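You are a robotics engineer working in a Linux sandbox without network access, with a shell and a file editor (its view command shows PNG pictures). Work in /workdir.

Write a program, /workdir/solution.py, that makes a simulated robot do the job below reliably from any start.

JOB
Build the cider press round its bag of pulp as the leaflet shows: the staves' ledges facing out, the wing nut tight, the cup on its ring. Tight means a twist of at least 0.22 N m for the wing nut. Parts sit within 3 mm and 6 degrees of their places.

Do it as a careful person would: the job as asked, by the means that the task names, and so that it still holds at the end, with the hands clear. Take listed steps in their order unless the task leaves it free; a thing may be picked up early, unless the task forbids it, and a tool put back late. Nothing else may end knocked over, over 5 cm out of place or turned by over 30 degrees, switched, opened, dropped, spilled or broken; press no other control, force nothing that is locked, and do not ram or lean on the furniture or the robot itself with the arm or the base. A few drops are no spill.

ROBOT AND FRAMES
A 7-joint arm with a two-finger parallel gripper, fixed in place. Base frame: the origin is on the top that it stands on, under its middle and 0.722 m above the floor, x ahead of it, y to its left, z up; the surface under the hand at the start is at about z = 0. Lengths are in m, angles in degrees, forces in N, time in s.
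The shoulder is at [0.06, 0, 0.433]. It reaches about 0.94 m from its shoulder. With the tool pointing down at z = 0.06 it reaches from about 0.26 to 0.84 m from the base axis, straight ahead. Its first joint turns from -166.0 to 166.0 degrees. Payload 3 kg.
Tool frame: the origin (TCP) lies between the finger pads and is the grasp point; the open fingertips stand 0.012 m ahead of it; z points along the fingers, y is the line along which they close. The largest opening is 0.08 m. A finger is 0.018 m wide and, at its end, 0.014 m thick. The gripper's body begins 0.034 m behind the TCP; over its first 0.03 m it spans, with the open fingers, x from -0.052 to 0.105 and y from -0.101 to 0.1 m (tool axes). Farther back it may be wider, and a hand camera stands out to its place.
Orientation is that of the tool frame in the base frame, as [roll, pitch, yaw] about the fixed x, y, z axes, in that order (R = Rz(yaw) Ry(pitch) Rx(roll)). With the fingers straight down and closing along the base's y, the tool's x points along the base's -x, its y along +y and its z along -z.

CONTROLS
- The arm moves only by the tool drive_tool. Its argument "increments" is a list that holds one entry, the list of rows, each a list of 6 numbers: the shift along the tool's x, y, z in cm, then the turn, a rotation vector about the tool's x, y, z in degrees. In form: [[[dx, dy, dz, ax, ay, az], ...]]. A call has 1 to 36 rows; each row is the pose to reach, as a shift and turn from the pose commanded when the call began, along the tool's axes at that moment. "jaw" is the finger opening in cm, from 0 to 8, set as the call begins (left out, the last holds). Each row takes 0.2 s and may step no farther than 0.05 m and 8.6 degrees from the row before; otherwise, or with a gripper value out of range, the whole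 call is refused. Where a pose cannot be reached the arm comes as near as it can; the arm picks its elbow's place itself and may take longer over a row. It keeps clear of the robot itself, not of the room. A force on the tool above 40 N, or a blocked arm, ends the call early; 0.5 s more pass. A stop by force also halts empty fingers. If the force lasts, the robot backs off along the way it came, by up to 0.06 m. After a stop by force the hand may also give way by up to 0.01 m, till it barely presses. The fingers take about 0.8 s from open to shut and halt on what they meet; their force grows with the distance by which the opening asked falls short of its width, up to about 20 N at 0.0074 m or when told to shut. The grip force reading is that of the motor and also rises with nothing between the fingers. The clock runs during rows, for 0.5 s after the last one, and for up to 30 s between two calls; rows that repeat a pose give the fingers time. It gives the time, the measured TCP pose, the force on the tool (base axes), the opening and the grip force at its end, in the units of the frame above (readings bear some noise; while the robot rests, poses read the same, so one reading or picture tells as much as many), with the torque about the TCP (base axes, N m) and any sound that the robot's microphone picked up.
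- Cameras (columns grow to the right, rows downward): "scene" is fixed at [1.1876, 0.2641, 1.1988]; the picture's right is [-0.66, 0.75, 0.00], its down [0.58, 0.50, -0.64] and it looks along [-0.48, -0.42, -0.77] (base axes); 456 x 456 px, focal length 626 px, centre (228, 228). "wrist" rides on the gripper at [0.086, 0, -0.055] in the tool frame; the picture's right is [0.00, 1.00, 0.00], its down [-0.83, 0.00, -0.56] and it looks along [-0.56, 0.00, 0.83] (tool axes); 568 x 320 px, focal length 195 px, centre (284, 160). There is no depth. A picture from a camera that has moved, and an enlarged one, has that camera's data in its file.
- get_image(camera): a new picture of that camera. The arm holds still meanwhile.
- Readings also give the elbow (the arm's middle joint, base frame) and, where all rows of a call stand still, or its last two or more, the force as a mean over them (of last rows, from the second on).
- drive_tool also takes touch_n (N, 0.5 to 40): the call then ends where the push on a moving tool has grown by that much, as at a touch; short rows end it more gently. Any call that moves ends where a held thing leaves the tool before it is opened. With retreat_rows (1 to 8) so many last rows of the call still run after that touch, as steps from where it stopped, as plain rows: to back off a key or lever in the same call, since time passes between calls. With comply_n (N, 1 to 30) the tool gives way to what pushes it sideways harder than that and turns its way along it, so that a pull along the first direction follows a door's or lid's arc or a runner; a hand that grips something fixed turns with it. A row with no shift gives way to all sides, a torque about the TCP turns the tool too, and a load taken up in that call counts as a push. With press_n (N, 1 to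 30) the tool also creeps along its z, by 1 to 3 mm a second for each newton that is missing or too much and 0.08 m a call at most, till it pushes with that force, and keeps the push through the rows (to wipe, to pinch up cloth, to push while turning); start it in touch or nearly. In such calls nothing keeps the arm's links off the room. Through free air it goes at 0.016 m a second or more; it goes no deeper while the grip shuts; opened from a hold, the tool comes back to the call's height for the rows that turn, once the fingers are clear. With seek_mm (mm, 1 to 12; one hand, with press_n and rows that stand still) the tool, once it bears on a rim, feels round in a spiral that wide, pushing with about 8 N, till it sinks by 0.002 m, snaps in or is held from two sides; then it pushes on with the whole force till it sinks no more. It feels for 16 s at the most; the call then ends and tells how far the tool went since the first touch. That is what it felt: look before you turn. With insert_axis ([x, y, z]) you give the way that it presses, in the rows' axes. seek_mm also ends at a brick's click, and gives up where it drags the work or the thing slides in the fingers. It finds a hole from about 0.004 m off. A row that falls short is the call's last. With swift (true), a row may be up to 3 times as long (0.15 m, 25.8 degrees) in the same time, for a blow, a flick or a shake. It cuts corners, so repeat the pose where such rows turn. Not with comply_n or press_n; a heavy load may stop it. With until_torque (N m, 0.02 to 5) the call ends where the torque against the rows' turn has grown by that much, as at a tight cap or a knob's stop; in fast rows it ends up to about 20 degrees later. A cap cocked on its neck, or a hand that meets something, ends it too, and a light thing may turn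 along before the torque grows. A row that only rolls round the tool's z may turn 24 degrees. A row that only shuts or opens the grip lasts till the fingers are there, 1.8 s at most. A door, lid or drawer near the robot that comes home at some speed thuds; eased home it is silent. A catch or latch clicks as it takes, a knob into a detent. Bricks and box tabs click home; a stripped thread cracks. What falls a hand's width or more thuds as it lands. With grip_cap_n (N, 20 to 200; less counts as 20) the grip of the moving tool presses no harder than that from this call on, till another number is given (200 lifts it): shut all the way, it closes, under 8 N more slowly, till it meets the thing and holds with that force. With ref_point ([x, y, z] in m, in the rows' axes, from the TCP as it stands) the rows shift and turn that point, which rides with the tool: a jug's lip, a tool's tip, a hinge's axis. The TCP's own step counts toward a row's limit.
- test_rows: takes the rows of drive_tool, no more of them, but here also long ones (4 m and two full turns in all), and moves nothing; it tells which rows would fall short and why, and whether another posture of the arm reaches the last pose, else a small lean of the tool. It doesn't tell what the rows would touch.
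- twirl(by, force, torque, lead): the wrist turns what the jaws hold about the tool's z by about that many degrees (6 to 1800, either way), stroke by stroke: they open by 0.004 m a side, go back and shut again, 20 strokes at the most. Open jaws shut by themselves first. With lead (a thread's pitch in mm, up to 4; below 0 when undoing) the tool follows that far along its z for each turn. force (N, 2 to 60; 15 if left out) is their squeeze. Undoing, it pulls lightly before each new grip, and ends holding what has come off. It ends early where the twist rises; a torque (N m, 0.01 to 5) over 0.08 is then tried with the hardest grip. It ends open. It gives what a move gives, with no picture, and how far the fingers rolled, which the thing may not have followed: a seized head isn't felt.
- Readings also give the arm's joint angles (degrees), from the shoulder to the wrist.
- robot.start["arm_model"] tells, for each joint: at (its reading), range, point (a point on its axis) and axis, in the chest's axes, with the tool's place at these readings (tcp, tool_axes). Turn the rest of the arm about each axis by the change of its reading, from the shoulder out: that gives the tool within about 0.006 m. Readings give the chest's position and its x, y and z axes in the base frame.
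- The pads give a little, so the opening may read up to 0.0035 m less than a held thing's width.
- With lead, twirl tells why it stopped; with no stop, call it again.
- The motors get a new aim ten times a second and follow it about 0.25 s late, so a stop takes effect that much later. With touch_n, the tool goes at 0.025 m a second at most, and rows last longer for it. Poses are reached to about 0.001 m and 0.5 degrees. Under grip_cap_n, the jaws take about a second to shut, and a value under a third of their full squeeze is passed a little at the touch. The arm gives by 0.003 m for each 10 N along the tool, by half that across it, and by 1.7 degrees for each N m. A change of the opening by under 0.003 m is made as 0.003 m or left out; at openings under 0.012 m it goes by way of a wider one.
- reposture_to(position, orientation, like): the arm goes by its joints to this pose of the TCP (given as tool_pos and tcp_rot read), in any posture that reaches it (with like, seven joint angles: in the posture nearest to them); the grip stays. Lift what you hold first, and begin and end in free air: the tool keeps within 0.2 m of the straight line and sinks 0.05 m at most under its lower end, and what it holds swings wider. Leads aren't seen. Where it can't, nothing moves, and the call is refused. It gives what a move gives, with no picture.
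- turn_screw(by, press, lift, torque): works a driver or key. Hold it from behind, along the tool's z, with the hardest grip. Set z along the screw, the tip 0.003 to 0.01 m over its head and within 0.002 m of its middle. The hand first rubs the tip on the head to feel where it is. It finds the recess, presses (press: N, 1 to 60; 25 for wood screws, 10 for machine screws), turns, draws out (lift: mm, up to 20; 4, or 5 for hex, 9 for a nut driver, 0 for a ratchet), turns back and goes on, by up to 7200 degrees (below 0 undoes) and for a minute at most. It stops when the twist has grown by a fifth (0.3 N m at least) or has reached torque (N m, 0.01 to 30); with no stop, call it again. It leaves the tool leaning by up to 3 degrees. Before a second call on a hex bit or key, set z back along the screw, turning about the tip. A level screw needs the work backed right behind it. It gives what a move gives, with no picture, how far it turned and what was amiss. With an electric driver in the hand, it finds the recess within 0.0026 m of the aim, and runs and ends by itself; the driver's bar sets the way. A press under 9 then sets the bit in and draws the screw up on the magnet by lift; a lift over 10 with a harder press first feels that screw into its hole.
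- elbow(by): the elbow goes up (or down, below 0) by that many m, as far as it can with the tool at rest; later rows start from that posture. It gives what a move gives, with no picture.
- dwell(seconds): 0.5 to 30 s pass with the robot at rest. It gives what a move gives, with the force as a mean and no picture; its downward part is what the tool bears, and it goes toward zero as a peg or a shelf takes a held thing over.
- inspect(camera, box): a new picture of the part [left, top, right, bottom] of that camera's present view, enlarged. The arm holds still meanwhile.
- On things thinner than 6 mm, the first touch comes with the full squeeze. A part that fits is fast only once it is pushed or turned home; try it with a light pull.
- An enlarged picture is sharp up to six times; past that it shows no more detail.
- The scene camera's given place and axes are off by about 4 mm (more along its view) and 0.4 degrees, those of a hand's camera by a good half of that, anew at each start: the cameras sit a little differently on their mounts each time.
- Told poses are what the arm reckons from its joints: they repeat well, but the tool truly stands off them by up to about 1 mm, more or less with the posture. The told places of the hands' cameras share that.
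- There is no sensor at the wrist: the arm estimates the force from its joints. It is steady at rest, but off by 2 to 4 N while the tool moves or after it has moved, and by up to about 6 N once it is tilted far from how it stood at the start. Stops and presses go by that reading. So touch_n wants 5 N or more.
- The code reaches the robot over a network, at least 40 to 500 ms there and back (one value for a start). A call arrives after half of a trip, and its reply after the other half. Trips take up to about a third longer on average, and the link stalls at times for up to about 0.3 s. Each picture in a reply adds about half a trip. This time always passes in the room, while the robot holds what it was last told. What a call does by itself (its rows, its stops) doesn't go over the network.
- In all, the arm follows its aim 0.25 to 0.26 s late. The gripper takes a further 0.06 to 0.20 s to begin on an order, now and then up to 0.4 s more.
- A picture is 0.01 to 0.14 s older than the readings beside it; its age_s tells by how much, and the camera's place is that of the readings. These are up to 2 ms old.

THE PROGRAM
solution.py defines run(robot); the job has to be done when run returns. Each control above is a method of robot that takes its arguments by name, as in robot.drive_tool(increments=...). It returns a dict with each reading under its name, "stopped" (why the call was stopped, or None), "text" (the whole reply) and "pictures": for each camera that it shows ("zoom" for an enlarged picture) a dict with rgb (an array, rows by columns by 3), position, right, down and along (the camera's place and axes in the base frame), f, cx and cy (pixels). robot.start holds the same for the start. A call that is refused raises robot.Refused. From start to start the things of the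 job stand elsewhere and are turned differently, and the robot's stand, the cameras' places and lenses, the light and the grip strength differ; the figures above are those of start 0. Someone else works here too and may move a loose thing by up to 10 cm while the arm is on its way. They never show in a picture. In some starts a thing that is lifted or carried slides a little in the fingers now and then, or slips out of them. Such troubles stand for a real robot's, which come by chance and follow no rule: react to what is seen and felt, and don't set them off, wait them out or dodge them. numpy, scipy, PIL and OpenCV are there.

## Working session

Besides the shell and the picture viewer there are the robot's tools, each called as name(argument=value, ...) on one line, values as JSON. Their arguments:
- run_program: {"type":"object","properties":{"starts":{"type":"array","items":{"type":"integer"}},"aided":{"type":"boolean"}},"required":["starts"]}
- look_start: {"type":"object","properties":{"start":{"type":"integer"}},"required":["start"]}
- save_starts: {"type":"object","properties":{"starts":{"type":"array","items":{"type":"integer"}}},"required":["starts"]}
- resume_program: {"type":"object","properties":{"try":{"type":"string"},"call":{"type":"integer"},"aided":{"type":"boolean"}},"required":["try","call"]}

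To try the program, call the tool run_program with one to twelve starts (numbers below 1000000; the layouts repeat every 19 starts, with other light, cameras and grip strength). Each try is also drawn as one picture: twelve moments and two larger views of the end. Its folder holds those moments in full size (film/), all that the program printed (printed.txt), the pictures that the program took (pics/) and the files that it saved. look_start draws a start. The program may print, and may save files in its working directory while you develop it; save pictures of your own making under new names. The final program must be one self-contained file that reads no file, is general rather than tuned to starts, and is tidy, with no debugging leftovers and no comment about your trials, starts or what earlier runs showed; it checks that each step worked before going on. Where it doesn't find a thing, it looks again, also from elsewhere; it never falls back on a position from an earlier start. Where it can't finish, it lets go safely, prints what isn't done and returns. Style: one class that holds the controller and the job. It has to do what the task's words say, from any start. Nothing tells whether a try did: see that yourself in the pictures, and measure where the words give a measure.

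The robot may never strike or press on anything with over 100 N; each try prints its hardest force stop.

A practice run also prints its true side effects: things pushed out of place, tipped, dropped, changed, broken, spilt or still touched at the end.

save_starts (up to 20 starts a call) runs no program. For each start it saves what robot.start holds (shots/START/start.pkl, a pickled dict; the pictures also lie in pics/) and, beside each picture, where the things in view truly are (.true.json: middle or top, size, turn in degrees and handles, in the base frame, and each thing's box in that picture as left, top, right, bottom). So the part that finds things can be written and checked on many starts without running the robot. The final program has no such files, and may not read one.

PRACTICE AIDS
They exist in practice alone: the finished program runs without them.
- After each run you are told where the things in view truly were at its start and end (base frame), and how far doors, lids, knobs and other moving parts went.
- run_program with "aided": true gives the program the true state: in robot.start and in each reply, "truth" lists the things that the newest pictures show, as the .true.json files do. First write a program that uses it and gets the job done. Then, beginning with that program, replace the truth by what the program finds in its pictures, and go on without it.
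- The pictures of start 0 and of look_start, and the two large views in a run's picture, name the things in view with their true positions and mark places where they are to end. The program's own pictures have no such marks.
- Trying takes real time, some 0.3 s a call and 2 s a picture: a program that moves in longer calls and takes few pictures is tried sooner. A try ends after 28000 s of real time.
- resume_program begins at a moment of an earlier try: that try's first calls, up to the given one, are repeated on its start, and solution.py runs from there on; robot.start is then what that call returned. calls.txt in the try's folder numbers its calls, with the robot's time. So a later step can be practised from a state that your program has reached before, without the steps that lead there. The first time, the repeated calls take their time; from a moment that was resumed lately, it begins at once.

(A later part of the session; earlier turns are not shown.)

```bash
cd /workdir; export OMP_NUM_THREADS=1 OPENBLAS_NUM_THREADS=1; cp -r dev /tmp/dev_bak_ctx5; python3 - <<'E'
import sys; sys.path.insert(0,'/workdir/dev'); from ed import *
# cup grips, seats
sub('p4b_grips','''        grips = round_pinches(50, 36, (26, 32, 38), range(0, 180, 10), FROM_ABOVE)
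''','''        grips = round_pinches(52, 36, (26, 32, 38), range(0, 180, 20), FROM_ABOVE)
        for yaw, tilt in product(range(0, 360, 20), range(-25, 26, 5)):
            wall = turn(Z, yaw) @ shift(23.5) @ turn(Z, 90)
            for grip in pinches(wall, 5.6, [(-9, 9, 0, 36)], [tilt / 8], [37], [tilt], [tilt]):
                grips.append(grip)
                grip.cost, grip.clear = grip.cost + 4, True
''')
sub('p4b_grips','''                                    final=tilt in final, cost=''','''                                    final=tilt in final, clear=None, cost=''')
sub('p4b_grips','''        grip.clear = None
''','')
sub('p4b_grips','[0], (25, 28), FROM_ABOVE)]\n    elif name == "block"','[0], (27, 30), FROM_ABOVE)]\n    elif name == "block"')
cut('p4b_grips','    *[seat("half plate"',']\n\n\ndef site','''    *[seat("half plate", yaw, (0.8, 0, 146.5), 360, [(4, 0, 60), (0.4, 0, 29)]) for yaw in (0, 180)],
    *[seat("block", yaw, (0, 19, 174), 180, [(0, 4, 55), (0, 0, 8)]) for yaw in (0, 180)],
    seat("disc", 0, (0, 0, 194), 20, [(0, 0, 60), (0, 0, 33)]),
    seat("wing nut", 0, (0, 0, 216), 30, [(0, 0, 44), (0, 0, 11)]),
    seat("cup", 0, (117, 0, 18.5), 5, *[[far * heading(side) + 70 * Z, near * heading(side) + 3.5 * Z, 3.5 * Z]
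                                        for near, far, sides in ((32, 45, (0, -30, 30)), (34, 60, (-55, 55)), (46, 78, (-77, 77)))
                                        for side in sides]),
''')
sub('p4b_grips','range(0, 180, 20), range(-40, 41))','range(0, 180, 20), range(-40, 41))')
sub('p4b_grips','round_pinches(30, 26, (16, 20), [0], [0])','round_pinches(30, 26, [20], [0], [0]), *round_pinches(30, 26, [16], [0])')
sub('p7_plan','for goal in seats[:6]','for goal in seats[:4 if name == "cup" else 6]')
sub('p4_shapes','''lathe((6, 147), (6, 219), (4, 222), sides=12)])''','''lathe((6, 147), (6, 219), (4, 222), sides=12)], circles=[(117, 18.3, 28.5, 1)])''')
# grounding
sub('p5_find','''def examine(''','''def grounded(thing, mat):
    """Takes the small errors of tilt and height out of the fit of a part that rests on the ground."""
    at = pose(middle_of(thing)) @ squared(thing.pose) @ pose(-thing.shape.centre)
    if np.linalg.norm(carry(at, thing.shape.corners) - corners_of(thing), axis=1).max() > 0.002:
        at = thing.pose
    points = carry(at, thing.shape.skin)
    lift = (ground(mat, points, -0.002) - points[:, 2]).max()
    if abs(lift) < 0.003 and thing.name != "stand":
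        thing.pose = shift(z=lift) @ at
    return thing


def examine(''')
cut('p5_find','    spreads = [leeway(2.5, 0.7, 0.3, 5)','\n\ndef find_parts','''    best = refit(make_thing(guess.name, guess.pose), views, known, leeway(2.5, 0.7, 0.3, 5), rng)
    if on_brink(guess, mat) or best.support < SURE:
        tilted = refit(make_thing(guess.name, guess.pose), views, known, leeway(4, 5, 7, 6), rng)
        best = tilted if tilted.support > 1.1 * best.support else best
    if best.support > 0.3 and best.name == "stave":
        fits = [refit(t, views, known, leeway(1.5, 1, 1.5, 3), rng) for t in likenesses(best)]
        log_likeness(fits, views)
        best = max(fits, key=lambda t: t.support * (bias if t is best else 1))
    return grounded(best, mat)
''')
sub('p8_job','''            refit(thing, views, self.things, leeway(1.5, 1, 1, 2), self.random)
''','''            grounded(refit(thing, views, self.things, leeway(1.5, 1, 1, 2), self.random), self.mat)
''')
sub('p8_job','''                thing.pose = fit.pose if fit.evidence > 20 and fit.support > SURE else thing.pose
''','''                thing.pose = grounded(fit, self.mat).pose if fit.evidence > 20 and fit.support > SURE else thing.pose
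''')
sub('p8_job','''        log_view("confirm", views[0], [fit], self.others(thing))
        thing.lost = fit.support < LIKELY
''','''        log_view("confirm", views[-1], [fit], self.others(thing))
        last, evidence = edge_support(fit, views[-1:], self.others(thing))
        thing.lost = fit.support < LIKELY or last < 0.15 and evidence > 20
''')
sub('p8_job','''        for back in (0.04, 0.025):
            self.confirm(thing)
''','''        views = []
        for back in (0.04, 0.02):
            views.append(self.snap(corners_of(thing), 0.02))
            self.confirm(thing, views)
''')
sub('p8_job','if self.feel(tool, 0.004, 8) > 0.003:','if self.feel(tool, 0.002, 8) > 0.003:')
sub('p8_job','if self.feel(shift(z=-0.005) @ start, 0.002) > 0.009:','if self.feel(shift(z=-0.005) @ start, 0.002) > 0.012:')
# stand view
cut('p8_job','        view = self.snap(carry(self.stand.pose, TRAY))','        self.stand.lost = True','''        view = self.snap(carry(self.stand.pose, TRAY) if self.tool[2, 3] > 0.15 else corners_of(self.stand))
        for wide in (across, 4):
            fit = refit(make_thing("stand", self.stand.pose), [view], [t for t in self.things if t is not self.stand],
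                        leeway(wide, 0.7, 0.15, wide / 3), self.random)
            log("  stand moved", 1000 * twist_between(self.stand.pose, fit.pose), "support", fit.support, fit.evidence)
            log_view("stand", view, [fit], self.others(self.stand))
            if fit.evidence < 25:
                return
            if fit.support > 0.3:
                self.put(self.stand, fit.pose)
                return
''')
E
grep -n "def test\|def cut" -A8 dev/ed.py | head -30; sed -n '/^LEAFLET/,/^]/p' dev/p4b_grips.py
cat > /tmp/a.py <<'E'
import sys; sys.path.insert(0,'/workdir/dev')
from t_cases import *
for s in (13,7,8,0):
    c,th=case(s,15,(0,0)); t=time.time()
    try:
        m=c.plan([th],LEAFLET[15]); print(s,c.caution,m.goal and m.goal.seat and 'seat',show(m.grip.pose),m.grip.width,m.pick.room,m.drop.room,m.drop.cost,(1e3*(inverse(c.stand.pose)@m.drop.way[0])[:3,3]).round(),m.drop.joints[1].round(),time.time()-t)
    except Impasse as e: print(s,e,time.time()-t)
E
python3 /tmp/a.py
```

```text
4:def cut(f,a,b,new):
5-    f='/workdir/dev/%s.py'%f
6-    s=open(f).read(); i=s.index(a); j=s.index(b,i) if b else len(s); open(f,'w').write(s[:i]+new+s[j:])
LEAFLET = [
    *[seat("stave", yaw, (60.7, 0, 65.5), 360, [(3, 0, 112), (0, 0, 22)], [(22, 0, 45), (0, 0, 22)])
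      for yaw in (0, 90, 180, 270, 45, 135, 225, 315)],
    seat("hoop", 0, (0, 0, 148.5), 180, [(0, 0, 90), (0, 0, 28)]),
    *[seat("half plate", yaw, (0.8, 0, 146.5), 360, [(4, 0, 60), (0.4, 0, 29)]) for yaw in (0, 180)],
    *[seat("block", yaw, (0, 19, 174), 180, [(0, 4, 55), (0, 0, 8)]) for yaw in (0, 180)],
    seat("disc", 0, (0, 0, 194), 20, [(0, 0, 60), (0, 0, 33)]),
    seat("wing nut", 0, (0, 0, 216), 30, [(0, 0, 44), (0, 0, 11)]),
    seat("cup", 0, (117, 0, 18.5), 5, *[[far * heading(side) + 70 * Z, near * heading(side) + 3.5 * Z, 3.5 * Z]
                                        for near, far, sides in ((32, 45, (0, -30, 30)), (34, 60, (-55, 55)), (46, 78, (-77, 77)))
                                        for side in sides]),
]
13 0.3 seat [22.7  6.3 37. ][180. -15. 110.] 0.0056 0.02 0.005646035 3.3335457853769865 [151.  49.  88.] [-15.  53.  42. 128. -51.  27. 102.] 10.788182258605957
7 1.0 seat [ 0.  0. 26.][180.  30. 140.] 0.052000000000000005 0.01813903 0.0029276833 7.834797023227073 [135.  76.  89.] [ -83.   64.   33.  156. -157.   18.   30.] 5.4903953075408936
8 1.0 seat [ 0.  0. 26.][-180.   40. -140.] 0.052000000000000005 0.0073904544 0.009815298 2.120693860936092 [162.   0.  88.] [ -49.   77.   39.  141. -126.    9.    0.] 8.26399564743042
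0 1.0 seat [ 0.  0. 26.][180.  30. 100.] 0.052000000000000005 0.02 0.0096877515 1.5934751395701738 [162.   0.  88.] [ -97.   42.   37.  144.   60.    7. -156.] 8.455436706542969
```

```bash
cd /workdir; export OMP_NUM_THREADS=1 OPENBLAS_NUM_THREADS=1; python3 - <<'E'
import sys; sys.path.insert(0,'/workdir/dev'); from ed import *
cut('p8_job','    def screw_on(','    def check_seat','''    def rolls(self, degrees, lead=0.0):
        """Poses that roll the tool about its own axis, and advance it by the lead for each turn."""
        return [self.aim @ shift(z=lead * a / 360) @ turn(Z, a) for a in np.linspace(0, degrees, 4)[1:]]

    def start_nut(self, way):
        """Sets the nut on the spindle with the wrist wound back, and turns it into the thread."""
        self.move(*self.rolls(STROKE[0] - 90 - self.joints[6]), swing=8)
        self.above, yaw = self.aim, bearing((inverse(self.stand.pose) @ self.aim @ self.hold)[:3, 0])
        self.insert([pose(place[:3, 3]) @ turn(Z, yaw) for place in way])
        self.move(*self.rolls(STROKE[1] - self.joints[6], PITCH), until_torque=TIGHT)

    def tighten(self):
        """Turns the nut down, half a turn at a time, till it bears on the disc and is tight."""
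        nut, disc = (next(t for t in self.things if t.name == name) for name in ("wing nut", "disc"))
        grip = next(grip for grip in grips_for(nut.name) if grip.final)
        for stroke in range(24):
            self.move(*self.rolls(STROKE[0] - self.joints[6]), swing=8)
            self.measure_stand()
            view = self.snap(corners_of(nut))
            fits = [refit(make_thing(nut.name, nut.pose @ turn(Z, a)), [view], self.others(nut), leeway(1, 1, 0.3, 8), self.random)
                    for a in (0, -20, -40)]
            nut.pose = max(fits, key=lambda t: t.support).pose
            height = (inverse(disc.pose) @ nut.pose)[2, 3] - 0.012
            log("  nut", show(inverse(self.stand.pose) @ nut.pose), height, [t.support for t in fits], self.joints)
            log_view("nut", view, [nut], self.others(nut))
            if 0.002 < height < 0.003: log_state(self)
            tool = min((nut.pose @ turn(Z, a) @ grip.pose for a in (0, 180)), key=lambda t: gap(t, self.aim)[1])
            self.above = tool @ shift(z=-0.03)
            self.move(self.above, tool @ shift(z=-0.008), stride=0.008)
            self.feel(tool, 0.003, 8)
            self.jaws(0)
            log("  grip", self.width, self.force, self.torque)
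            tight = False
            if height > 0.002:
                self.move(*self.rolls(STROKE[1] - self.joints[6], PITCH), until_torque=TIGHT)
                log("    turned", self.stopped, self.force, self.torque, self.joints[6], self.width)
            while self.joints[6] < STROKE[1] - 10 and height <= 0.002 and not tight:
                self.move(*self.rolls(12, PITCH), swing=2.1, until_torque=TIGHT)
                log("    turned", self.stopped, self.force, self.torque, self.joints[6], self.width)
                tight = self.stopped or self.torque[2] > 0.5
            nut.pose = self.aim @ inverse(tool) @ nut.pose
            self.jaws(0.04)
            self.move(self.aim @ shift(z=-0.03), stride=0.008)
            if tight:
                self.move(self.aim @ shift(z=-0.04))
                log_view("end", self.snap(corners_of(disc), 0.05), [t for t in self.things if t.seat], self.things)
                return

''')
sub('p8_job','''        if seat.name == "wing nut":
            self.screw_on(way[1:], drop)
        else:
            self.insert(way[1:])
            self.release(drop)
''','''        self.start_nut(way[1:]) if seat.name == "wing nut" else self.insert(way[1:])
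        self.release(drop)
''')
sub('p8_job','''            self.fill(seat)
''','''            self.fill(seat)
            if seat.name == "wing nut":
                self.tighten()
''')
sub('p6_control','''Mishap, Impasse =''','''PITCH, STROKE, TIGHT = 1.6 * MM, (-80, 100), 0.4
Mishap, Impasse =''')
# planning depth
cut('p7_plan','    def plan(self','    def cramp','''    def plan(self, things, seat, last=None):
        """The next move toward filling the seat, and the part that it is for.

        A part goes straight to the seat if it can, else by way of free spots, else it is first dragged clear.
        What the last move was meant to make possible is tried first.
        """
        name, rounds = seat.name, [(things, caution, (0, 1, 1, 2)) for caution in (1.0, 0.6, 0.3)]
        if last and last.goal and not last.goal.seat:
            rounds = [([last.thing], caution, (0, 1, 1)[:2 * last.depth - 1]) for caution in (1.0, 0.6)] + rounds
        for parts, self.caution, depths in rounds:
            seats, clutter = self.seats(seat), self.clutter(*parts)
            easiest = min((grip.cost + drop.cost for grip in grips_for(name) if grip.final for goal in seats[:4]
                           for drop in [self.served(name, goal, grip, clutter)] if drop), default=None)
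            if easiest is None:
                continue
            starts = [(thing, site(thing.pose), self.clutter(thing)) for thing in parts]
            options = []
            for depth, (thing, start, clutter) in product(depths, starts):
                spot, attitudes = self.free_spot(thing, clutter), [squared(thing.pose), UPRIGHT][2 - depth:]
                levels = [self.stages(thing, seat, spot, attitude) for attitude in attitudes]
                move = self.chain(name, start, [*levels, seats], clutter)
                if move:
                    move.thing, move.depth, move.cost = thing, depth, move.cost + 2.5 * depth
                    options.append(move)
                    if move.cost < easiest + 5 + 2.5 * depth:
                        break
            if options:
                return min(options, key=lambda option: option.cost)
            for thing, _, clutter in starts if parts is things else ():
                move = self.plan_drag(thing, clutter)
                if move:
                    return move
        raise Impasse(f"there is no way to bring a {name} to its place")

''')
sub('p8_job','self.plan(things, seat), 0','self.plan(things, seat, move), 0')
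E
sed -i 's/m=c.plan(cand,seat)/m=c.plan(cand,seat,m)/; s/txt=.."; th=None/XX/' dev/t_plan.py; sed -i "s/txt=''; th=None/txt=''; th=m=None/" dev/t_plan.py
python3 dev/build.py; python3 dev/t_plan.py 17
```

```text
1857 lines
17 57s st. st. st. st. st>. st>. st>. st>>. ho. ha. ha>. bl. bl!0.6.{8} di. wi. cu.
```

run_program(starts=[0,13,14,17,7,2], aided=true)

```text
start 0: the program ran to its end; ended at 1043 s after 670 calls; force stops 0; side effects: none; picture: runs/017_start0/film.png
truly, at the start (base frame, m): press stand middle [0.391, -0.297, 0.12], turned 179.0 degrees; stave middle [0.863, -0.202, 0.062], turned -141.0 degrees; stave middle [0.489, -0.188, 0.062], turned 172.0 degrees; stave middle [0.526, -0.436, 0.062], turned 2.0 degrees; stave middle [0.622, -0.452, 0.062], turned -120.0 degrees; stave middle [0.596, -0.068, 0.007], turned 180.0 degrees; stave middle [0.751, -0.128, 0.053], turned -167.0 degrees; stave middle [0.709, -0.386, 0.062], turned 76.0 degrees; stave middle [0.537, -0.07, 0.007], turned -28.0 degrees; hoop middle [0.816, -0.361, 0.017], turned 86.0 degrees; half plate middle [0.2, -0.204, 0.023], turned 179.0 degrees; half plate middle [0.118, -0.203, 0.023], turned 179.0 degrees; packing block middle [-0.005, -0.281, 0.019], turned -7.0 degrees; packing block middle [0.142, -0.363, 0.019], turned 113.0 degrees; iron disc middle [0.03, -0.181, 0.015], turned 179.0 degrees; enamel cup middle [0.327, -0.141, 0.027], turned -73.0 degrees
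truly, at the end (base frame, m): press stand middle [0.391, -0.297, 0.12], turned 179.0 degrees; stave middle [0.46, -0.342, 0.128], turned 44.0 degrees; stave middle [0.376, -0.254, 0.128], turned -136.0 degrees; stave middle [0.419, -0.237, 0.128], turned 179.0 degrees; stave middle [0.462, -0.256, 0.128], turned 134.0 degrees; hoop middle [0.81, -0.373, 0.017], turned 81.0 degrees; half plate middle [0.2, -0.204, 0.023], turned 179.0 degrees; half plate middle [0.118, -0.203, 0.023], turned 179.0 degrees; packing block middle [0.142, -0.363, 0.019], turned 113.0 degrees; iron disc middle [0.03, -0.181, 0.015], turned 179.0 degrees; enamel cup middle [0.327, -0.141, 0.027], turned -73.0 degrees; green work board middle [0.391, -0.393, 0.013], turned 179.0 degrees
0.0003, 0.4] support 0.75 246.89
   [view 175]
  feel None short [-0.9  -0.68 -0.1 ] force [0.3 0.4 1.9]
  gripped 0.0042 0.0032 19.9 [0.2 0.9 2.2]
Setback: the fingers did not close on a hoop as they should.
hoop [0.75] []
  search hoop False 3 [['[ 809.5 -370.9    9. ][ 0.   0.  82.3]', 0.75]]
   [view 176]
   [view 177]
   [view 178]
== 959 hoop stage [ 809.5 -370.9    9. ][ 0.   0.  82.3] grip [-57.9  33.4  17. ][-180.   20.   60.] [-32.  88.   3.  39.  -9.  33.  12.] [ -55.   62.    7.   84.   18.   43. -126.] 1.0 cpu 72
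  confirm hoop [ 809.9 -371.5    9. ][ 0.   0.  82.6] moved [0.0008, 0.32] support 0.74 129.34
   [view 179]
  confirm hoop [ 809.3 -371.2    9. ][ 0.   0.  83.2] moved [0.0007, 0.61] support 0.75 253.24
   [view 180]
  feel None short [0.2  0.08 0.3 ] force [-1.5  2.5  3.3]
  gripped 0.0042 0.0032 20.0 [-1.3  2.   3.5]
Setback: the fingers did not close on a hoop as they should.
   swing off 5.5 [  -6.   71.   10.   39.  -58.   79. -101.] [  -4.   71.    5.   38.  -53.   79. -102.] None
hoop [0.75] []
  search hoop False 3 [['[ 810.6 -372.6    9. ][ 0.   0.  81.2]', 0.75]]
   [view 181]
   [view 182]
   [view 183]
== 992 hoop stage [ 810.6 -372.6    9. ][ 0.   0.  81.2] grip [33.5 57.9 17. ][180.   0. -30.] [-23.  84.  -4.  42.   5.  55. 102.] [ -45.   60.    2.   89.   -3.   31. -132.] 1.0 cpu 75
  confirm hoop [ 811.2 -373.4    9. ][ 0.  0. 81.] moved [0.001, 0.22] support 0.78 128.82
   [view 184]
  confirm hoop [ 811.4 -373.7    9. ][ 0.   0.  80.8] moved [0.0004, 0.15] support 0.75 247.8
   [view 185]
  feel None short [-0.11  0.76 -0.3 ] force [0.1 0.  1. ]
  gripped 0.0042 0.0032 20.4 [-0.2  0.   0.4]
Setback: the fingers did not close on a hoop as they should.
hoop [0.75] []
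  search hoop False 3 [['[ 810.3 -372.7    9. ][ 0.   0.  81.3]', 0.75]]
   [view 186]
   [view 187]
   [view 188]
== 1025 hoop stage [ 810.3 -372.7    9. ][ 0.   0.  81.3] grip [ 0.  66.9 17. ][180.   0.  -0.] [-29.  85.   3.  40.  -4.  56.  72.] [ -42.   60.    0.   89.   -0.   31. -162.] 1.0 cpu 78
  confirm hoop [ 811.9 -372.9    9. ][ 0.   0.  81.1] moved [0.0016, 0.16] support 0.71 131.23
   [view 189]
  confirm hoop [ 811.  -373.1    9. ][ 0.   0.  80.9] moved [0.0008, 0.16] support 0.75 282.88
   [view 190]
  feel None short [-0.58  0.65  0.2 ] force [-0.1  1.8  2. ]
  gripped 0.0042 0.0032 20.0 [-0.4  1.8  1.9]
Setback: the fingers did not close on a hoop as they should.
IMPASSE no hoop could be brought to its place
## state 9 time 1042.8 cpu 78

start 13: the program ran to its end; ended at 1528 s after 955 calls; force stops 1, the hardest at 45 N; side effects: none; picture: runs/017_start13/film.png
truly, at the start (base frame, m): press stand middle [0.324, 0.294, 0.12], turned -1.0 degrees; stave middle [0.184, 0.434, 0.062], turned 101.0 degrees; stave middle [0.151, 0.703, 0.062], turned 179.0 degrees; stave middle [0.22, 0.632, 0.062], turned 64.0 degrees; stave middle [0.357, 0.533, 0.062], turned -84.0 degrees; stave middle [0.141, 0.651, 0.062], turned -10.0 degrees; stave middle [0.377, 0.593, 0.062], turned -111.0 degrees; stave middle [0.438, 0.428, 0.062], turned 111.0 degrees; stave middle [0.152, 0.799, 0.062], turned 37.0 degrees; hoop middle [0.363, 0.745, 0.017], turned 75.0 degrees; half plate middle [0.216, 0.143, 0.023], turned -90.0 degrees; half plate middle [0.302, -0.116, 0.023], turned 0.0 degrees; packing block middle [0.398, -0.073, 0.019], turned 149.0 degrees; packing block middle [0.161, 0.279, 0.019], turned -87.0 degrees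; iron disc middle [0.197, -0.027, 0.015], turned -90.0 degrees; enamel cup middle [0.286, 0.005, 0.027], turned 47.0 degrees
truly, at the end (base frame, m): press stand middle [0.325, 0.295, 0.12], turned -1.0 degrees; stave middle [0.339, 0.253, 0.128], turned 44.0 degrees; stave middle [0.298, 0.356, 0.128], turned 179.0 degrees; stave middle [0.296, 0.236, 0.128], turned -1.0 degrees; stave middle [0.255, 0.339, 0.128], turned -136.0 degrees; stave middle [0.341, 0.338, 0.128], turned 134.0 degrees; stave middle [0.237, 0.297, 0.128], turned -91.0 degrees; stave middle [0.254, 0.254, 0.128], turned -46.0 degrees; stave middle [0.358, 0.295, 0.128], turned 89.0 degrees; hoop middle [0.296, 0.297, 0.166], turned 179.0 degrees; half plate middle [0.266, 0.297, 0.169], turned 179.0 degrees; half plate middle [0.327, 0.297, 0.169], turned -1.0 degrees; packing block middle [0.297, 0.318, 0.193], turned 2.0 degrees; packing block middle [0.297, 0.278, 0.193], turned 179.0 degrees; iron disc middle [0.298, 0.296, 0.209], turned -156.0 degrees; enamel cup middle [0.414, 0.294, 0.045], turned 79.0 degrees
 torque grew by the amount asked; the commanded pose is now the measured one 0.0283 [-0.1 -0.3  0.7]
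    turned stopped in row 6: the torque grew by the amount asked; the commanded pose is now the measured one [-0.1 -0.3  0.7] [ 0.25 -0.21 -0.26] 38.4 0.0283
   [view 244]
## state 16 time 1466.9 cpu 118
== 1471 cup seat [286.1   5.    9. ][ 0.   0.  89.2] grip [ 10.7 -21.   37. ][180. -10.  30.] [ -21.   40.    6.  142. -148.   -5. -168.] [ 45.  37.  -3. 130.  38.  19.  42.] 1.0 cpu 123
   swing off 4.22 [  60.  -28.  -44.  150. -113.   30. -122.] [  64.  -30.  -48.  150. -113.   33. -124.] None
  confirm cup [285.9   5.9   9. ][ 0.   0.  81.1] moved [0.0009, 8.2] support 0.84 63.26
   [view 245]
  confirm cup [286.    6.1   9. ][ 0.   0.  79.3] moved [0.0002, 1.77] support 0.86 122.84
   [view 246]
  feel None short [-0.6 -0.6  0.7] force [ 1.5 -1.5 -0.7]
  gripped 0.0045 0.0056 26.0 [ 1.6 -1.1  0.8]
  held cup change [  0.4   -0.89  -1.11  21.25   6.36 -11.14] support [0.77] 50.0 0.0045
   [view 247]
  drop seat caution 1.0 room 0.0051 [ 58.  39. -15. 128.  50.  25.  36.]
refused [   3.4   14.6  -17.8  151.9 -146.4  -23.3 -155.3] [-21.94 -13.59  15.75 157.22 -50.48  19.51 -59.65] it found no way there; nothing moved
refused [   3.4   14.6  -17.8  151.9 -146.4  -23.3 -155.3] [  -9.27    0.51   -1.03  154.56  -98.44   -1.9  -107.48] it found no way there; nothing moved
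   swing off 4.99 [   1.    7.  -14.  154. -118.  -13. -136.] [  -3.    8.   -9.  153. -122.  -13. -131.] None
   swing off 9.57 [   0.    1.  -11.  154. -100.   -2. -106.] [  -9.    1.   -1.  155.  -98.   -2. -107.] None
   swing off 3.25 [-19. -13.  12. 157. -52.  20. -59.] [-22. -14.  16. 157. -50.  20. -60.] None
  held cup change [ 0.03 -0.1  -0.17 12.12  7.16 -7.24] support [0.77] 49.99 0.0045
   [view 248]
  stand moved [0. 0. 0. 0. 0. 0.] support 0.0 0.0
   [view 249]
  held cup change [-0.3  -0.13 -0.54  5.23  1.11 -2.21] support [0.79] 49.98 0.0045
   [view 250]
  stand moved [0. 0. 0. 0. 0. 0.] support 0.0 0.0
   [view 251]
  line up [-0.4   0.2   0.47] [ 0.0749 -0.0726  0.0646]
  feel None short [-0.35 -0.02  0.03] force [ 1.1 -1.7 -2.8]
  feel stopped in row 6: TOUCH short [-0.24 -0.21  5.83] force [ 1.1 -1.7 -2.3]
  seated? [-0.24 -0.21  1.83]
  stand moved [ 0.05 -0.21  0.91  2.55 -2.13  2.  ] support 0.86 124.66
   [view 252]
   [view 253]
  in seat [116.7  -0.   20.2][ -0.1   0.8 115. ] 0.0018 0.79 [0.85] 51.82
## state 17 time 1526.8 cpu 125
## state 18 time 1526.8 cpu 125

start 14: the program ran to its end; ended at 1314 s after 851 calls; force stops 0; side effects: none; picture: runs/017_start14/film.png
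truly, at the start (base frame, m): press stand middle [0.517, 0.089, 0.12], turned -134.0 degrees; stave middle [0.619, 0.295, 0.062], turned 150.0 degrees; stave middle [0.502, 0.256, 0.062], turned -168.0 degrees; stave middle [0.435, 0.331, 0.016], turned -85.0 degrees; stave middle [0.731, 0.102, 0.062], turned -117.0 degrees; stave middle [0.618, 0.222, 0.062], turned 116.0 degrees; stave middle [0.791, 0.428, 0.062], turned 69.0 degrees; stave middle [0.662, 0.025, 0.062], turned -51.0 degrees; stave middle [0.378, 0.271, 0.007], turned 36.0 degrees; hoop middle [0.828, 0.286, 0.017], turned 54.0 degrees; half plate middle [0.322, 0.117, 0.023], turned -111.0 degrees; half plate middle [0.333, -0.022, 0.023], turned -58.0 degrees; packing block middle [0.373, -0.061, 0.019], turned -134.0 degrees; packing block middle [0.411, -0.098, 0.019], turned -134.0 degrees; iron disc middle [0.342, -0.173, 0.015], turned -15.0 degrees; enamel cup middle [0.479, -0.109, 0.027], turned -111.0 degrees
truly, at the end (base frame, m): press stand middle [0.517, 0.088, 0.12], turned -134.0 degrees; stave middle [0.58, 0.066, 0.128], turned 46.0 degrees; stave middle [0.493, 0.15, 0.128], turned -134.0 degrees; stave middle [0.536, 0.168, 0.128], turned -180.0 degrees; stave middle [0.494, 0.065, 0.128], turned -44.0 degrees; stave middle [0.579, 0.151, 0.128], turned 136.0 degrees; stave middle [0.538, 0.048, 0.128], turned 0.0 degrees; stave middle [0.597, 0.109, 0.128], turned 90.0 degrees; stave middle [0.476, 0.107, 0.128], turned -89.0 degrees; hoop middle [0.537, 0.108, 0.166], turned -134.0 degrees; half plate middle [0.516, 0.087, 0.169], turned -135.0 degrees; half plate middle [0.558, 0.129, 0.169], turned 46.0 degrees; packing block middle [0.523, 0.122, 0.193], turned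 45.0 degrees; packing block middle [0.551, 0.094, 0.193], turned 44.0 degrees; iron disc middle [0.537, 0.108, 0.209], turned 123.0 degrees; enamel cup middle [0.452, 0.022, 0.045], turned -3.0 degrees
]
    turned None [0.7 0.8 1.9] [-0.03 -0.32  0.07] -54.7 0.0286
    turned None [ 1.  -1.3  4.2] [ 0.56 -0.19  0.23] -44.6 0.0286
    turned None [ 0.1 -1.1  0.6] [0.6  0.23 0.1 ] -33.7 0.0286
    turned None [-2.  -1.   1.4] [0.65 0.17 0.16] -23.1 0.0286
  STOP 1257.9 stopped in row 5: the torque grew by the amount asked; the commanded pose is now the measured one 0.0286 [-0.1 -0.5  1.9]
    turned stopped in row 5: the torque grew by the amount asked; the commanded pose is now the measured one [-0.1 -0.5  1.9] [ 0.41 -0.32  0.22] -16.8 0.0286
   [view 224]
## state 16 time 1261.6 cpu 57
== 1264 cup seat [ 479.  -109.7    9. ][ 0.   0.  46.5] grip [ 0.  0. 26.][180.  20.  80.] [  4.  46.  -5. 144.  31. -25.  24.] [ -66.   57.   41.  138. -122.   17.   36.] 1.0 cpu 63
   swing off 6.22 [ 25.  27. -21. 157.  31. -15.  29.] [ 24.  27. -19. 156.  37. -15.  24.] None
  confirm cup [ 479.6 -108.4    9. ][ 0.   0.  41.4] moved [0.0015, 5.13] support 0.84 67.93
   [view 225]
  confirm cup [ 479.4 -108.3    9. ][ 0.   0.  44.7] moved [0.0002, 3.29] support 0.85 129.21
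   [view 226]
  feel None short [-0.19 -0.5  -0.1 ] force [ 1.5 -1.5  0.5]
  gripped 0.0506 0.052 21.2 [ 1.7 -1.5  0.8]
  held cup change [ 0.31  1.35 -1.33  2.99  4.22 22.17] support [0.55, 0.65] 57.91 0.0506
   [view 227]
  drop seat caution 1.0 room 0.0085 [ -61.   54.   37.  137. -119.   11.   30.]
   swing off 3.8 [ -57.   33.   29.  147. -110.   -4.   26.] [ -56.   33.   29.  146. -114.   -4.   30.] None
  held cup change [-0.11 -0.36 -0.12  0.   -6.94 -6.04] support [0.72] 57.9 0.0506
   [view 228]
  stand moved [-0.58 -0.4  -1.17  2.59  1.42  7.1 ] support 0.84 125.34
   [view 229]
  held cup change [ 0.13 -0.09 -0.13  6.35  3.15  1.63] support [0.71] 57.94 0.0506
   [view 230]
  stand moved [0. 0. 0. 0. 0. 0.] support 0.0 0.0
   [view 231]
  line up [0.88 0.11 0.29] [ 0.51 -0.33 -0.15]
  held cup change [ 0.07 -0.03  0.01 -3.08 -1.58 -2.93] support [0.71] 57.92 0.0506
   [view 232]
  stand moved [0. 0. 0. 0. 0. 0.] support 0.0 0.0
   [view 233]
  line up [-0.    0.15  0.24] [-0.2   0.17  0.02]
  feel None short [-0.97 -0.59  0.29] force [-0.2 -1.8 -0.1]
  feel stopped in row 8: TOUCH short [-0.86 -0.48  4.59] force [0.  0.4 4.5]
  seated? [-0.86 -0.48  0.59]
  stand moved [ 0.02  0.1   0.34  1.32  2.76 -1.45] support 0.74 282.56
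   [view 234]
   [view 235]
  in seat [118.9  -0.6  18.6][  1.3  -0.1 -75. ] 0.0016 1.32 [0.58] 63.27
## state 17 time 1313.3 cpu 64
## state 18 time 1313.3 cpu 64

start 17: the program ran to its end; ended at 1204 s after 856 calls; force stops 0; side effects: none; picture: runs/017_start17/film.png
truly, at the start (base frame, m): press stand middle [0.299, 0.347, 0.12], turned -90.0 degrees; stave middle [0.181, 0.775, 0.062], turned -155.0 degrees; stave middle [0.161, 0.699, 0.062], turned 162.0 degrees; stave middle [0.29, 0.772, 0.062], turned 180.0 degrees; stave middle [0.337, 0.516, 0.062], turned 5.0 degrees; stave middle [0.234, 0.501, 0.062], turned -33.0 degrees; stave middle [0.282, 0.808, 0.062], turned -99.0 degrees; stave middle [0.067, 0.77, 0.007], turned -99.0 degrees; stave middle [0.171, 0.368, 0.062], turned -118.0 degrees; hoop middle [0.422, 0.695, 0.017], turned -108.0 degrees; half plate middle [0.209, 0.156, 0.023], turned -90.0 degrees; half plate middle [0.122, 0.27, 0.021], turned 128.0 degrees; packing block middle [0.301, 0.14, 0.019], turned -90.0 degrees; packing block middle [0.281, -0.017, 0.019], turned -166.0 degrees; iron disc middle [0.256, -0.104, 0.015], turned 113.0 degrees; enamel cup middle [0.406, -0.031, 0.027], turned 100.0 degrees
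truly, at the end (base frame, m): press stand middle [0.3, 0.347, 0.12], turned -90.0 degrees; stave middle [0.3, 0.314, 0.128], turned 0.0 degrees; stave middle [0.361, 0.375, 0.128], turned 90.0 degrees; stave middle [0.343, 0.418, 0.128], turned 135.0 degrees; stave middle [0.3, 0.435, 0.128], turned 180.0 degrees; stave middle [0.257, 0.418, 0.128], turned -135.0 degrees; stave middle [0.343, 0.332, 0.128], turned 45.0 degrees; stave middle [0.257, 0.332, 0.128], turned -45.0 degrees; stave middle [0.239, 0.375, 0.128], turned -90.0 degrees; hoop middle [0.3, 0.374, 0.166], turned 90.0 degrees; half plate middle [0.299, 0.345, 0.169], turned -90.0 degrees; half plate middle [0.3, 0.406, 0.169], turned 90.0 degrees; packing block middle [0.319, 0.375, 0.193], turned 90.0 degrees; packing block middle [0.281, 0.376, 0.193], turned -90.0 degrees; iron disc middle [0.3, 0.376, 0.209], turned 139.0 degrees; enamel cup middle [0.3, 0.256, 0.045], turned 171.0 degrees
    turned None [-6.3  2.   0. ] [0.5  0.04 0.01] 39.3 0.0286
  STOP 1148.7 stopped in row 6: the torque grew by the amount asked; the commanded pose is now the measured one 0.0286 [-1.4 -0.7  1.2]
    turned stopped in row 6: the torque grew by the amount asked; the commanded pose is now the measured one [-1.4 -0.7  1.2] [ 0.02 -0.18 -0.13] 50.3 0.0286
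   [view 228]
## state 16 time 1152.2 cpu 65
== 1157 cup seat [406.5 -31.4   9. ][ 0.   0.  88.8] grip [ 0.  0. 26.][180.  20. 120.] [ -76.   58.   39.  142. -141.   20.   60.] [ -26.   56.   40.  143. -132.   17.   42.] 1.0 cpu 71
   swing off 3.62 [ 44.  -4.  32. 140. -30.  13. -11.] [ 40.  -4.  36. 140. -28.  13. -12.] None
   swing off 7.95 [ -1.   6.  24. 143. -84.  -0.  36.] [ -9.   6.  32. 144. -83.   0.  34.] None
   swing off 6.2 [ -60.   15.   30.  148. -130.  -13.   72.] [ -61.   16.   33.  147. -136.  -12.   78.] None
   swing off 3.3 [ -86.   36.   46.  154. -132.    8.   57.] [ -84.   35.   46.  153. -134.    8.   60.] None
  confirm cup [405.9 -32.7   9. ][ 0.   0.  83.7] moved [0.0014, 5.05] support 0.8 67.68
   [view 229]
  confirm cup [406.1 -32.3   9. ][ 0.   0.  78.1] moved [0.0004, 5.6] support 0.78 130.05
   [view 230]
  feel None short [0.18 0.44 0.4 ] force [-1.5 -0.8  1.7]
  gripped 0.051 0.052 21.5 [-1.6 -0.6  1.7]
  held cup change [-0.76  0.99 -0.9   3.29 -2.14 -2.55] support [0.67] 57.58 0.0508
   [view 231]
  drop seat caution 1.0 room 0.0087 [ -26.   56.   40.  143. -132.   17.   42.]
  held cup change [ 0.08 -0.25 -0.2   0.52  4.44  2.  ] support [0.73] 58.44 0.0508
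   [view 232]
  stand moved [ 0.39 -1.44 -0.33 -0.59  3.44  2.45] support 0.84 126.15
   [view 233]
  held cup change [-0.15  0.16 -0.04  3.64  3.61  0.38] support [0.74] 58.49 0.0508
   [view 234]
  stand moved [0. 0. 0. 0. 0. 0.] support 0.0 0.0
   [view 235]
  line up [-0.58  0.58  0.4 ] [0.26 0.19 0.11]
  held cup change [ 0.11 -0.3  -0.04  0.61 -1.55 -1.72] support [0.74] 58.49 0.0508
   [view 236]
  stand moved [0. 0. 0. 0. 0. 0.] support 0.0 0.0
   [view 237]
  line up [-0.37 -0.45  0.02] [0.24 0.1  0.19]
  feel None short [ 0.11 -0.12 -0.18] force [-0.7  0.1 -1. ]
  feel stopped in row 7: TOUCH short [-0.29  0.09  4.62] force [-0.2  0.2 -0.2]
  seated? [-0.29  0.09  0.62]
  stand moved [-0.3   0.3   0.15 -2.23  1.77 -0.32] support 0.81 264.06
   [view 238]
   [view 239]
  in seat [116.5   0.8  18.6][  -2.    -1.  -120.2] 0.0008 2.24 [0.81] 60.5
## state 17 time 1203.3 cpu 72
## state 18 time 1203.3 cpu 72

start 7: the program ran to its end; ended at 1908 s after 1125 calls; force stops 0; side effects: cp cup is still touched; picture: runs/017_start7/film.png
truly, at the start (base frame, m): press stand middle [0.349, 0.124, 0.119], turned -153.0 degrees; stave middle [0.744, 0.32, 0.062], turned -99.0 degrees; stave middle [0.509, 0.303, 0.062], turned 143.0 degrees; stave middle [0.49, 0.04, 0.062], turned 36.0 degrees; stave middle [0.537, 0.458, 0.007], turned -149.0 degrees; stave middle [0.698, 0.364, 0.062], turned -131.0 degrees; stave middle [0.529, 0.014, 0.062], turned -32.0 degrees; stave middle [0.673, 0.257, 0.062], turned -56.0 degrees; stave middle [0.523, 0.075, 0.062], turned 97.0 degrees; hoop middle [0.76, 0.129, 0.017], turned 5.0 degrees; half plate middle [0.24, -0.058, 0.023], turned -135.0 degrees; half plate middle [0.182, -0.115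, 0.023], turned -135.0 degrees; packing block middle [0.417, -0.101, 0.019], turned 3.0 degrees; packing block middle [0.331, -0.222, 0.019], turned -30.0 degrees; iron disc middle [0.105, -0.164, 0.015], turned -135.0 degrees; enamel cup middle [0.156, -0.25, 0.027], turned -34.0 degrees
truly, at the end (base frame, m): press stand middle [0.35, 0.126, 0.119], turned -153.0 degrees; stave middle [0.321, 0.11, 0.126], turned -63.0 degrees; stave middle [0.347, 0.192, 0.125], turned -153.0 degrees; stave middle [0.393, 0.196, 0.125], turned 162.0 degrees; stave middle [0.317, 0.157, 0.125], turned -108.0 degrees; stave middle [0.402, 0.085, 0.127], turned 27.0 degrees; stave middle [0.432, 0.12, 0.127], turned 72.0 degrees; stave middle [0.428, 0.166, 0.126], turned 117.0 degrees; stave middle [0.356, 0.081, 0.127], turned -17.0 degrees; hoop middle [0.373, 0.14, 0.164], turned -153.0 degrees; half plate middle [0.347, 0.126, 0.167], turned -153.0 degrees; half plate middle [0.4, 0.154, 0.167], turned 28.0 degrees; packing block middle [0.383, 0.122, 0.192], turned -154.0 degrees; packing block middle [0.367, 0.159, 0.191], turned -152.0 degrees; iron disc middle [0.373, 0.141, 0.207], turned -57.0 degrees; enamel cup middle [0.275, 0.023, 0.126], turned -103.0 degrees
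.   75.    9.   78. -174.] None
  confirm cup [637.3  61.5   9. ][-0.   0.  89.1] moved [0.0032, 3.9] support 0.77 65.41
   [view 270]
  confirm cup [638.3  61.3   9. ][-0.   0.  87.1] moved [0.001, 1.99] support 0.78 124.91
   [view 271]
  feel None short [-1.48  0.42  0.3 ] force [ 0.8 -3.1  2.5]
  gripped 0.0515 0.052 22.9 [ 0.8 -3.   2.5]
  held cup change [ -0.42   0.1   -1.43 -11.74   8.03  -5.34] support [0.69] 32.43 0.0515
   [view 272]
  drop seat caution 1.0 room 0.0036 [ -83.   65.   34.  156. -156.   20.   30.]
refused [-51.1  21.   40.6 130.1 -64.7  24.4 -58.6] [-110.61   12.83   86.48  157.61 -142.45  -25.98   54.  ] it found no way there; nothing moved
refused [ -79.1   15.9   61.7  143.7 -103.2   -1.8   -2.2] [-110.61   12.83   86.48  157.61 -142.45  -25.98   54.  ] it found no way there; nothing moved
   swing off 3.4 [ -95.   14.   74.  151. -120.  -14.   22.] [ -95.   14.   74.  151. -123.  -14.   26.] None
   swing off 4.2 [-113.   11.   88.  158. -139.  -27.   50.] [-111.   13.   86.  158. -142.  -26.   54.] None
refused [-112.9   10.8   87.9  158.5 -138.7  -26.9   49.8] [ -89.98   42.67   39.41  162.28 -152.34    2.82   30.  ] it found no way there; nothing moved
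refused [-100.9   26.8   63.3  160.2 -145.7  -12.2   40.2] [ -89.98   42.67   39.41  162.28 -152.34    2.82   30.  ] it found no way there; nothing moved
refused [ -96.2   34.9   51.4  161.7 -147.8   -4.2   33.3] [ -89.98   42.67   39.41  162.28 -152.34    2.82   30.  ] it found no way there; nothing moved
Setback: the arm refused a posture: it found no way there; nothing moved.
  drop seat caution 1.0 room 0.0036 [ -83.   65.   34.  156. -156.   20.   30.]
refused [ -96.3   34.9   51.4  161.7 -147.6   -4.2   33. ] [ -89.98   42.67   39.41  162.28 -152.34    2.82   30.  ] it found no way there; nothing moved
   swing off 6.0 [ -94.   39.   45.  163. -146.   -0.   26.] [ -93.   39.   45.  162. -150.   -1.   32.] None
refused [ -94.1   38.9   44.6  162.8 -145.6   -0.2   25.5] [ -89.98   42.67   39.41  162.28 -152.34    2.82   30.  ] it found no way there; nothing moved
   swing off 3.05 [ -92.   41.   42.  163. -147.    2.   25.] [ -92.   41.   42.  163. -149.    1.   28.] None
refused [ -92.5   41.    41.6  162.8 -146.7    1.5   24.7] [ -89.98   42.67   39.41  162.28 -152.34    2.82   30.  ] it found no way there; nothing moved
Setback: the arm refused a posture: it found no way there; nothing moved.
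IMPASSE no cup could be brought to its place
## state 17 time 1907.7 cpu 100

start 2: the program ran to its end; ended at 1676 s after 1020 calls; force stops 0; side effects: none; picture: runs/017_start2/film.png
truly, at the start (base frame, m): press stand middle [0.152, 0.377, 0.118], turned 159.0 degrees; stave middle [0.137, 0.699, 0.062], turned -136.0 degrees; stave middle [0.331, 0.771, 0.062], turned 49.0 degrees; stave middle [0.268, 0.782, 0.062], turned 2.0 degrees; stave middle [0.201, 0.775, 0.062], turned 0.0 degrees; stave middle [0.201, 0.648, 0.062], turned -74.0 degrees; stave middle [0.39, 0.529, 0.062], turned -136.0 degrees; stave middle [0.391, 0.426, 0.062], turned 139.0 degrees; stave middle [0.375, 0.473, 0.062], turned 90.0 degrees; hoop middle [0.348, 0.647, 0.017], turned -90.0 degrees; half plate middle [0.188, 0.206, 0.023], turned -102.0 degrees; half plate middle [0.195, 0.082, 0.023], turned -90.0 degrees; packing block middle [0.355, 0.353, 0.019], turned 77.0 degrees; packing block middle [0.392, 0.156, 0.019], turned 70.0 degrees; iron disc middle [0.294, -0.092, 0.015], turned 28.0 degrees; enamel cup middle [0.307, 0.184, 0.027], turned -108.0 degrees
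truly, at the end (base frame, m): press stand middle [0.151, 0.378, 0.118], turned 159.0 degrees; stave middle [0.198, 0.424, 0.127], turned 159.0 degrees; stave middle [0.12, 0.389, 0.124], turned -111.0 degrees; stave middle [0.233, 0.346, 0.128], turned 69.0 degrees; stave middle [0.121, 0.343, 0.125], turned -66.0 degrees; stave middle [0.152, 0.423, 0.125], turned -156.0 degrees; stave middle [0.231, 0.393, 0.128], turned 114.0 degrees; hoop middle [0.174, 0.368, 0.165], turned -21.0 degrees; half plate middle [0.145, 0.379, 0.167], turned 160.0 degrees; half plate middle [0.202, 0.357, 0.168], turned -21.0 degrees; packing block middle [0.166, 0.35, 0.191], turned 158.0 degrees; packing block middle [0.18, 0.386, 0.192], turned 160.0 degrees; iron disc middle [0.173, 0.368, 0.207], turned 51.0 degrees; enamel cup middle [0.07, 0.408, 0.041], turned 0.0 degrees; wing nut middle [0.173, 0.368, 0.226], turned 35.0 degrees; green work board middle [0.382, 0.357, 0.013], turned -90.0 degrees
 -1.4  0.1] [ 0.    0.23 -0.15] 9.2 0.0284
    turned None [ 0.5  0.1 -0.6] [ 0.14 -0.07  0.09] 20.7 0.0284
    turned None [-1.6  0.2  0.1] [-0.16  0.06  0.16] 31.3 0.0284
    turned None [-1.4  0.6  0.7] [-0.26 -0.24  0.14] 42.1 0.0284
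  STOP 1606.2 stopped in row 6: the torque grew by the amount asked; the commanded pose is now the measured one 0.0284 [ 0.3 -0.4  0.3]
    turned stopped in row 6: the torque grew by the amount asked; the commanded pose is now the measured one [ 0.3 -0.4  0.3] [ 0.05  0.06 -0.19] 51.9 0.0284
   [view 288]
## state 16 time 1611.3 cpu 77
== 1616 cup seat [305.6 185.    9. ][ 0.   0.  85.6] grip [ 0.  0. 26.][-180.   30.  -60.] [  29.   36.    5.  144.    2.   30. -174.] [  90.   39.    4.  128.  -32.   43. -186.] 1.0 cpu 86
  confirm cup [307.9 185.9   9. ][ 0.   0.  87.1] moved [0.0025, 1.53] support 0.78 63.94
   [view 289]
  confirm cup [308.2 186.2   9. ][ 0.   0.  85.8] moved [0.0004, 1.23] support 0.79 124.75
   [view 290]
  feel None short [ 0.15 -0.2   0.5 ] force [-0.1 -1.1 -3.4]
  gripped 0.051 0.052 32.1 [-0.2 -1.1 -3.2]
  held cup change [  0.35  -0.54  -1.67 -12.94  -6.26  -0.77] support [0.66] 32.84 0.051
   [view 291]
  drop seat caution 1.0 room 0.0095 [  88.   39.    5.  129.  -38.   42. -186.]
   swing off 3.24 [  56.    9.   18.  116.  -40.   25. -194.] [  60.    9.   15.  116.  -39.   25. -196.] None
   swing off 3.03 [  80.   32.   19.  129.  -36.   54. -185.] [  83.   31.   16.  129.  -35.   53. -186.] None
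  held cup change [ -0.1    0.06  -0.31 -12.73  -5.77  -0.87] support [0.65] 32.83 0.051
   [view 292]
  stand moved [-1.38  0.07  1.37  1.02  0.2  -4.12] support 0.66 186.42
   [view 293]
  held cup change [-0.38  0.47 -0.33 -9.98 -9.01  2.27] support [0.64] 32.81 0.051
   [view 294]
  stand moved [0. 0. 0. 0. 0. 0.] support 0.0 0.0
   [view 295]
  line up [-0.92  0.1  -0.64] [-0.33 -0.62 -0.21]
  held cup change [-0.02  0.07 -0.04 -2.21 -0.53 -0.34] support [0.65] 35.81 0.051
   [view 296]
  stand moved [0. 0. 0. 0. 0. 0.] support 0.0 0.0
   [view 297]
  line up [ 0.26 -0.47 -0.2 ] [-0.25  0.02 -0.17]
  feel None short [ 0.92 -0.54  0.22] force [ 2.1  1.2 -1.3]
  feel stopped in row 5: TOUCH short [ 0.78 -0.82  6.62] force [ 1.5  0.2 -0.6]
  seated? [ 0.78 -0.82  2.62]
  stand moved [ 0.08  0.19 -0.14 -0.01  1.97  1.34] support 0.58 280.5
   [view 298]
   [view 299]
  in seat [116.3   1.   19.8][-2.1 -1.5 35.1] 0.0024 2.59 [0.62] 56.81
## state 17 time 1674.9 cpu 87
## state 18 time 1674.9 cpu 87
```

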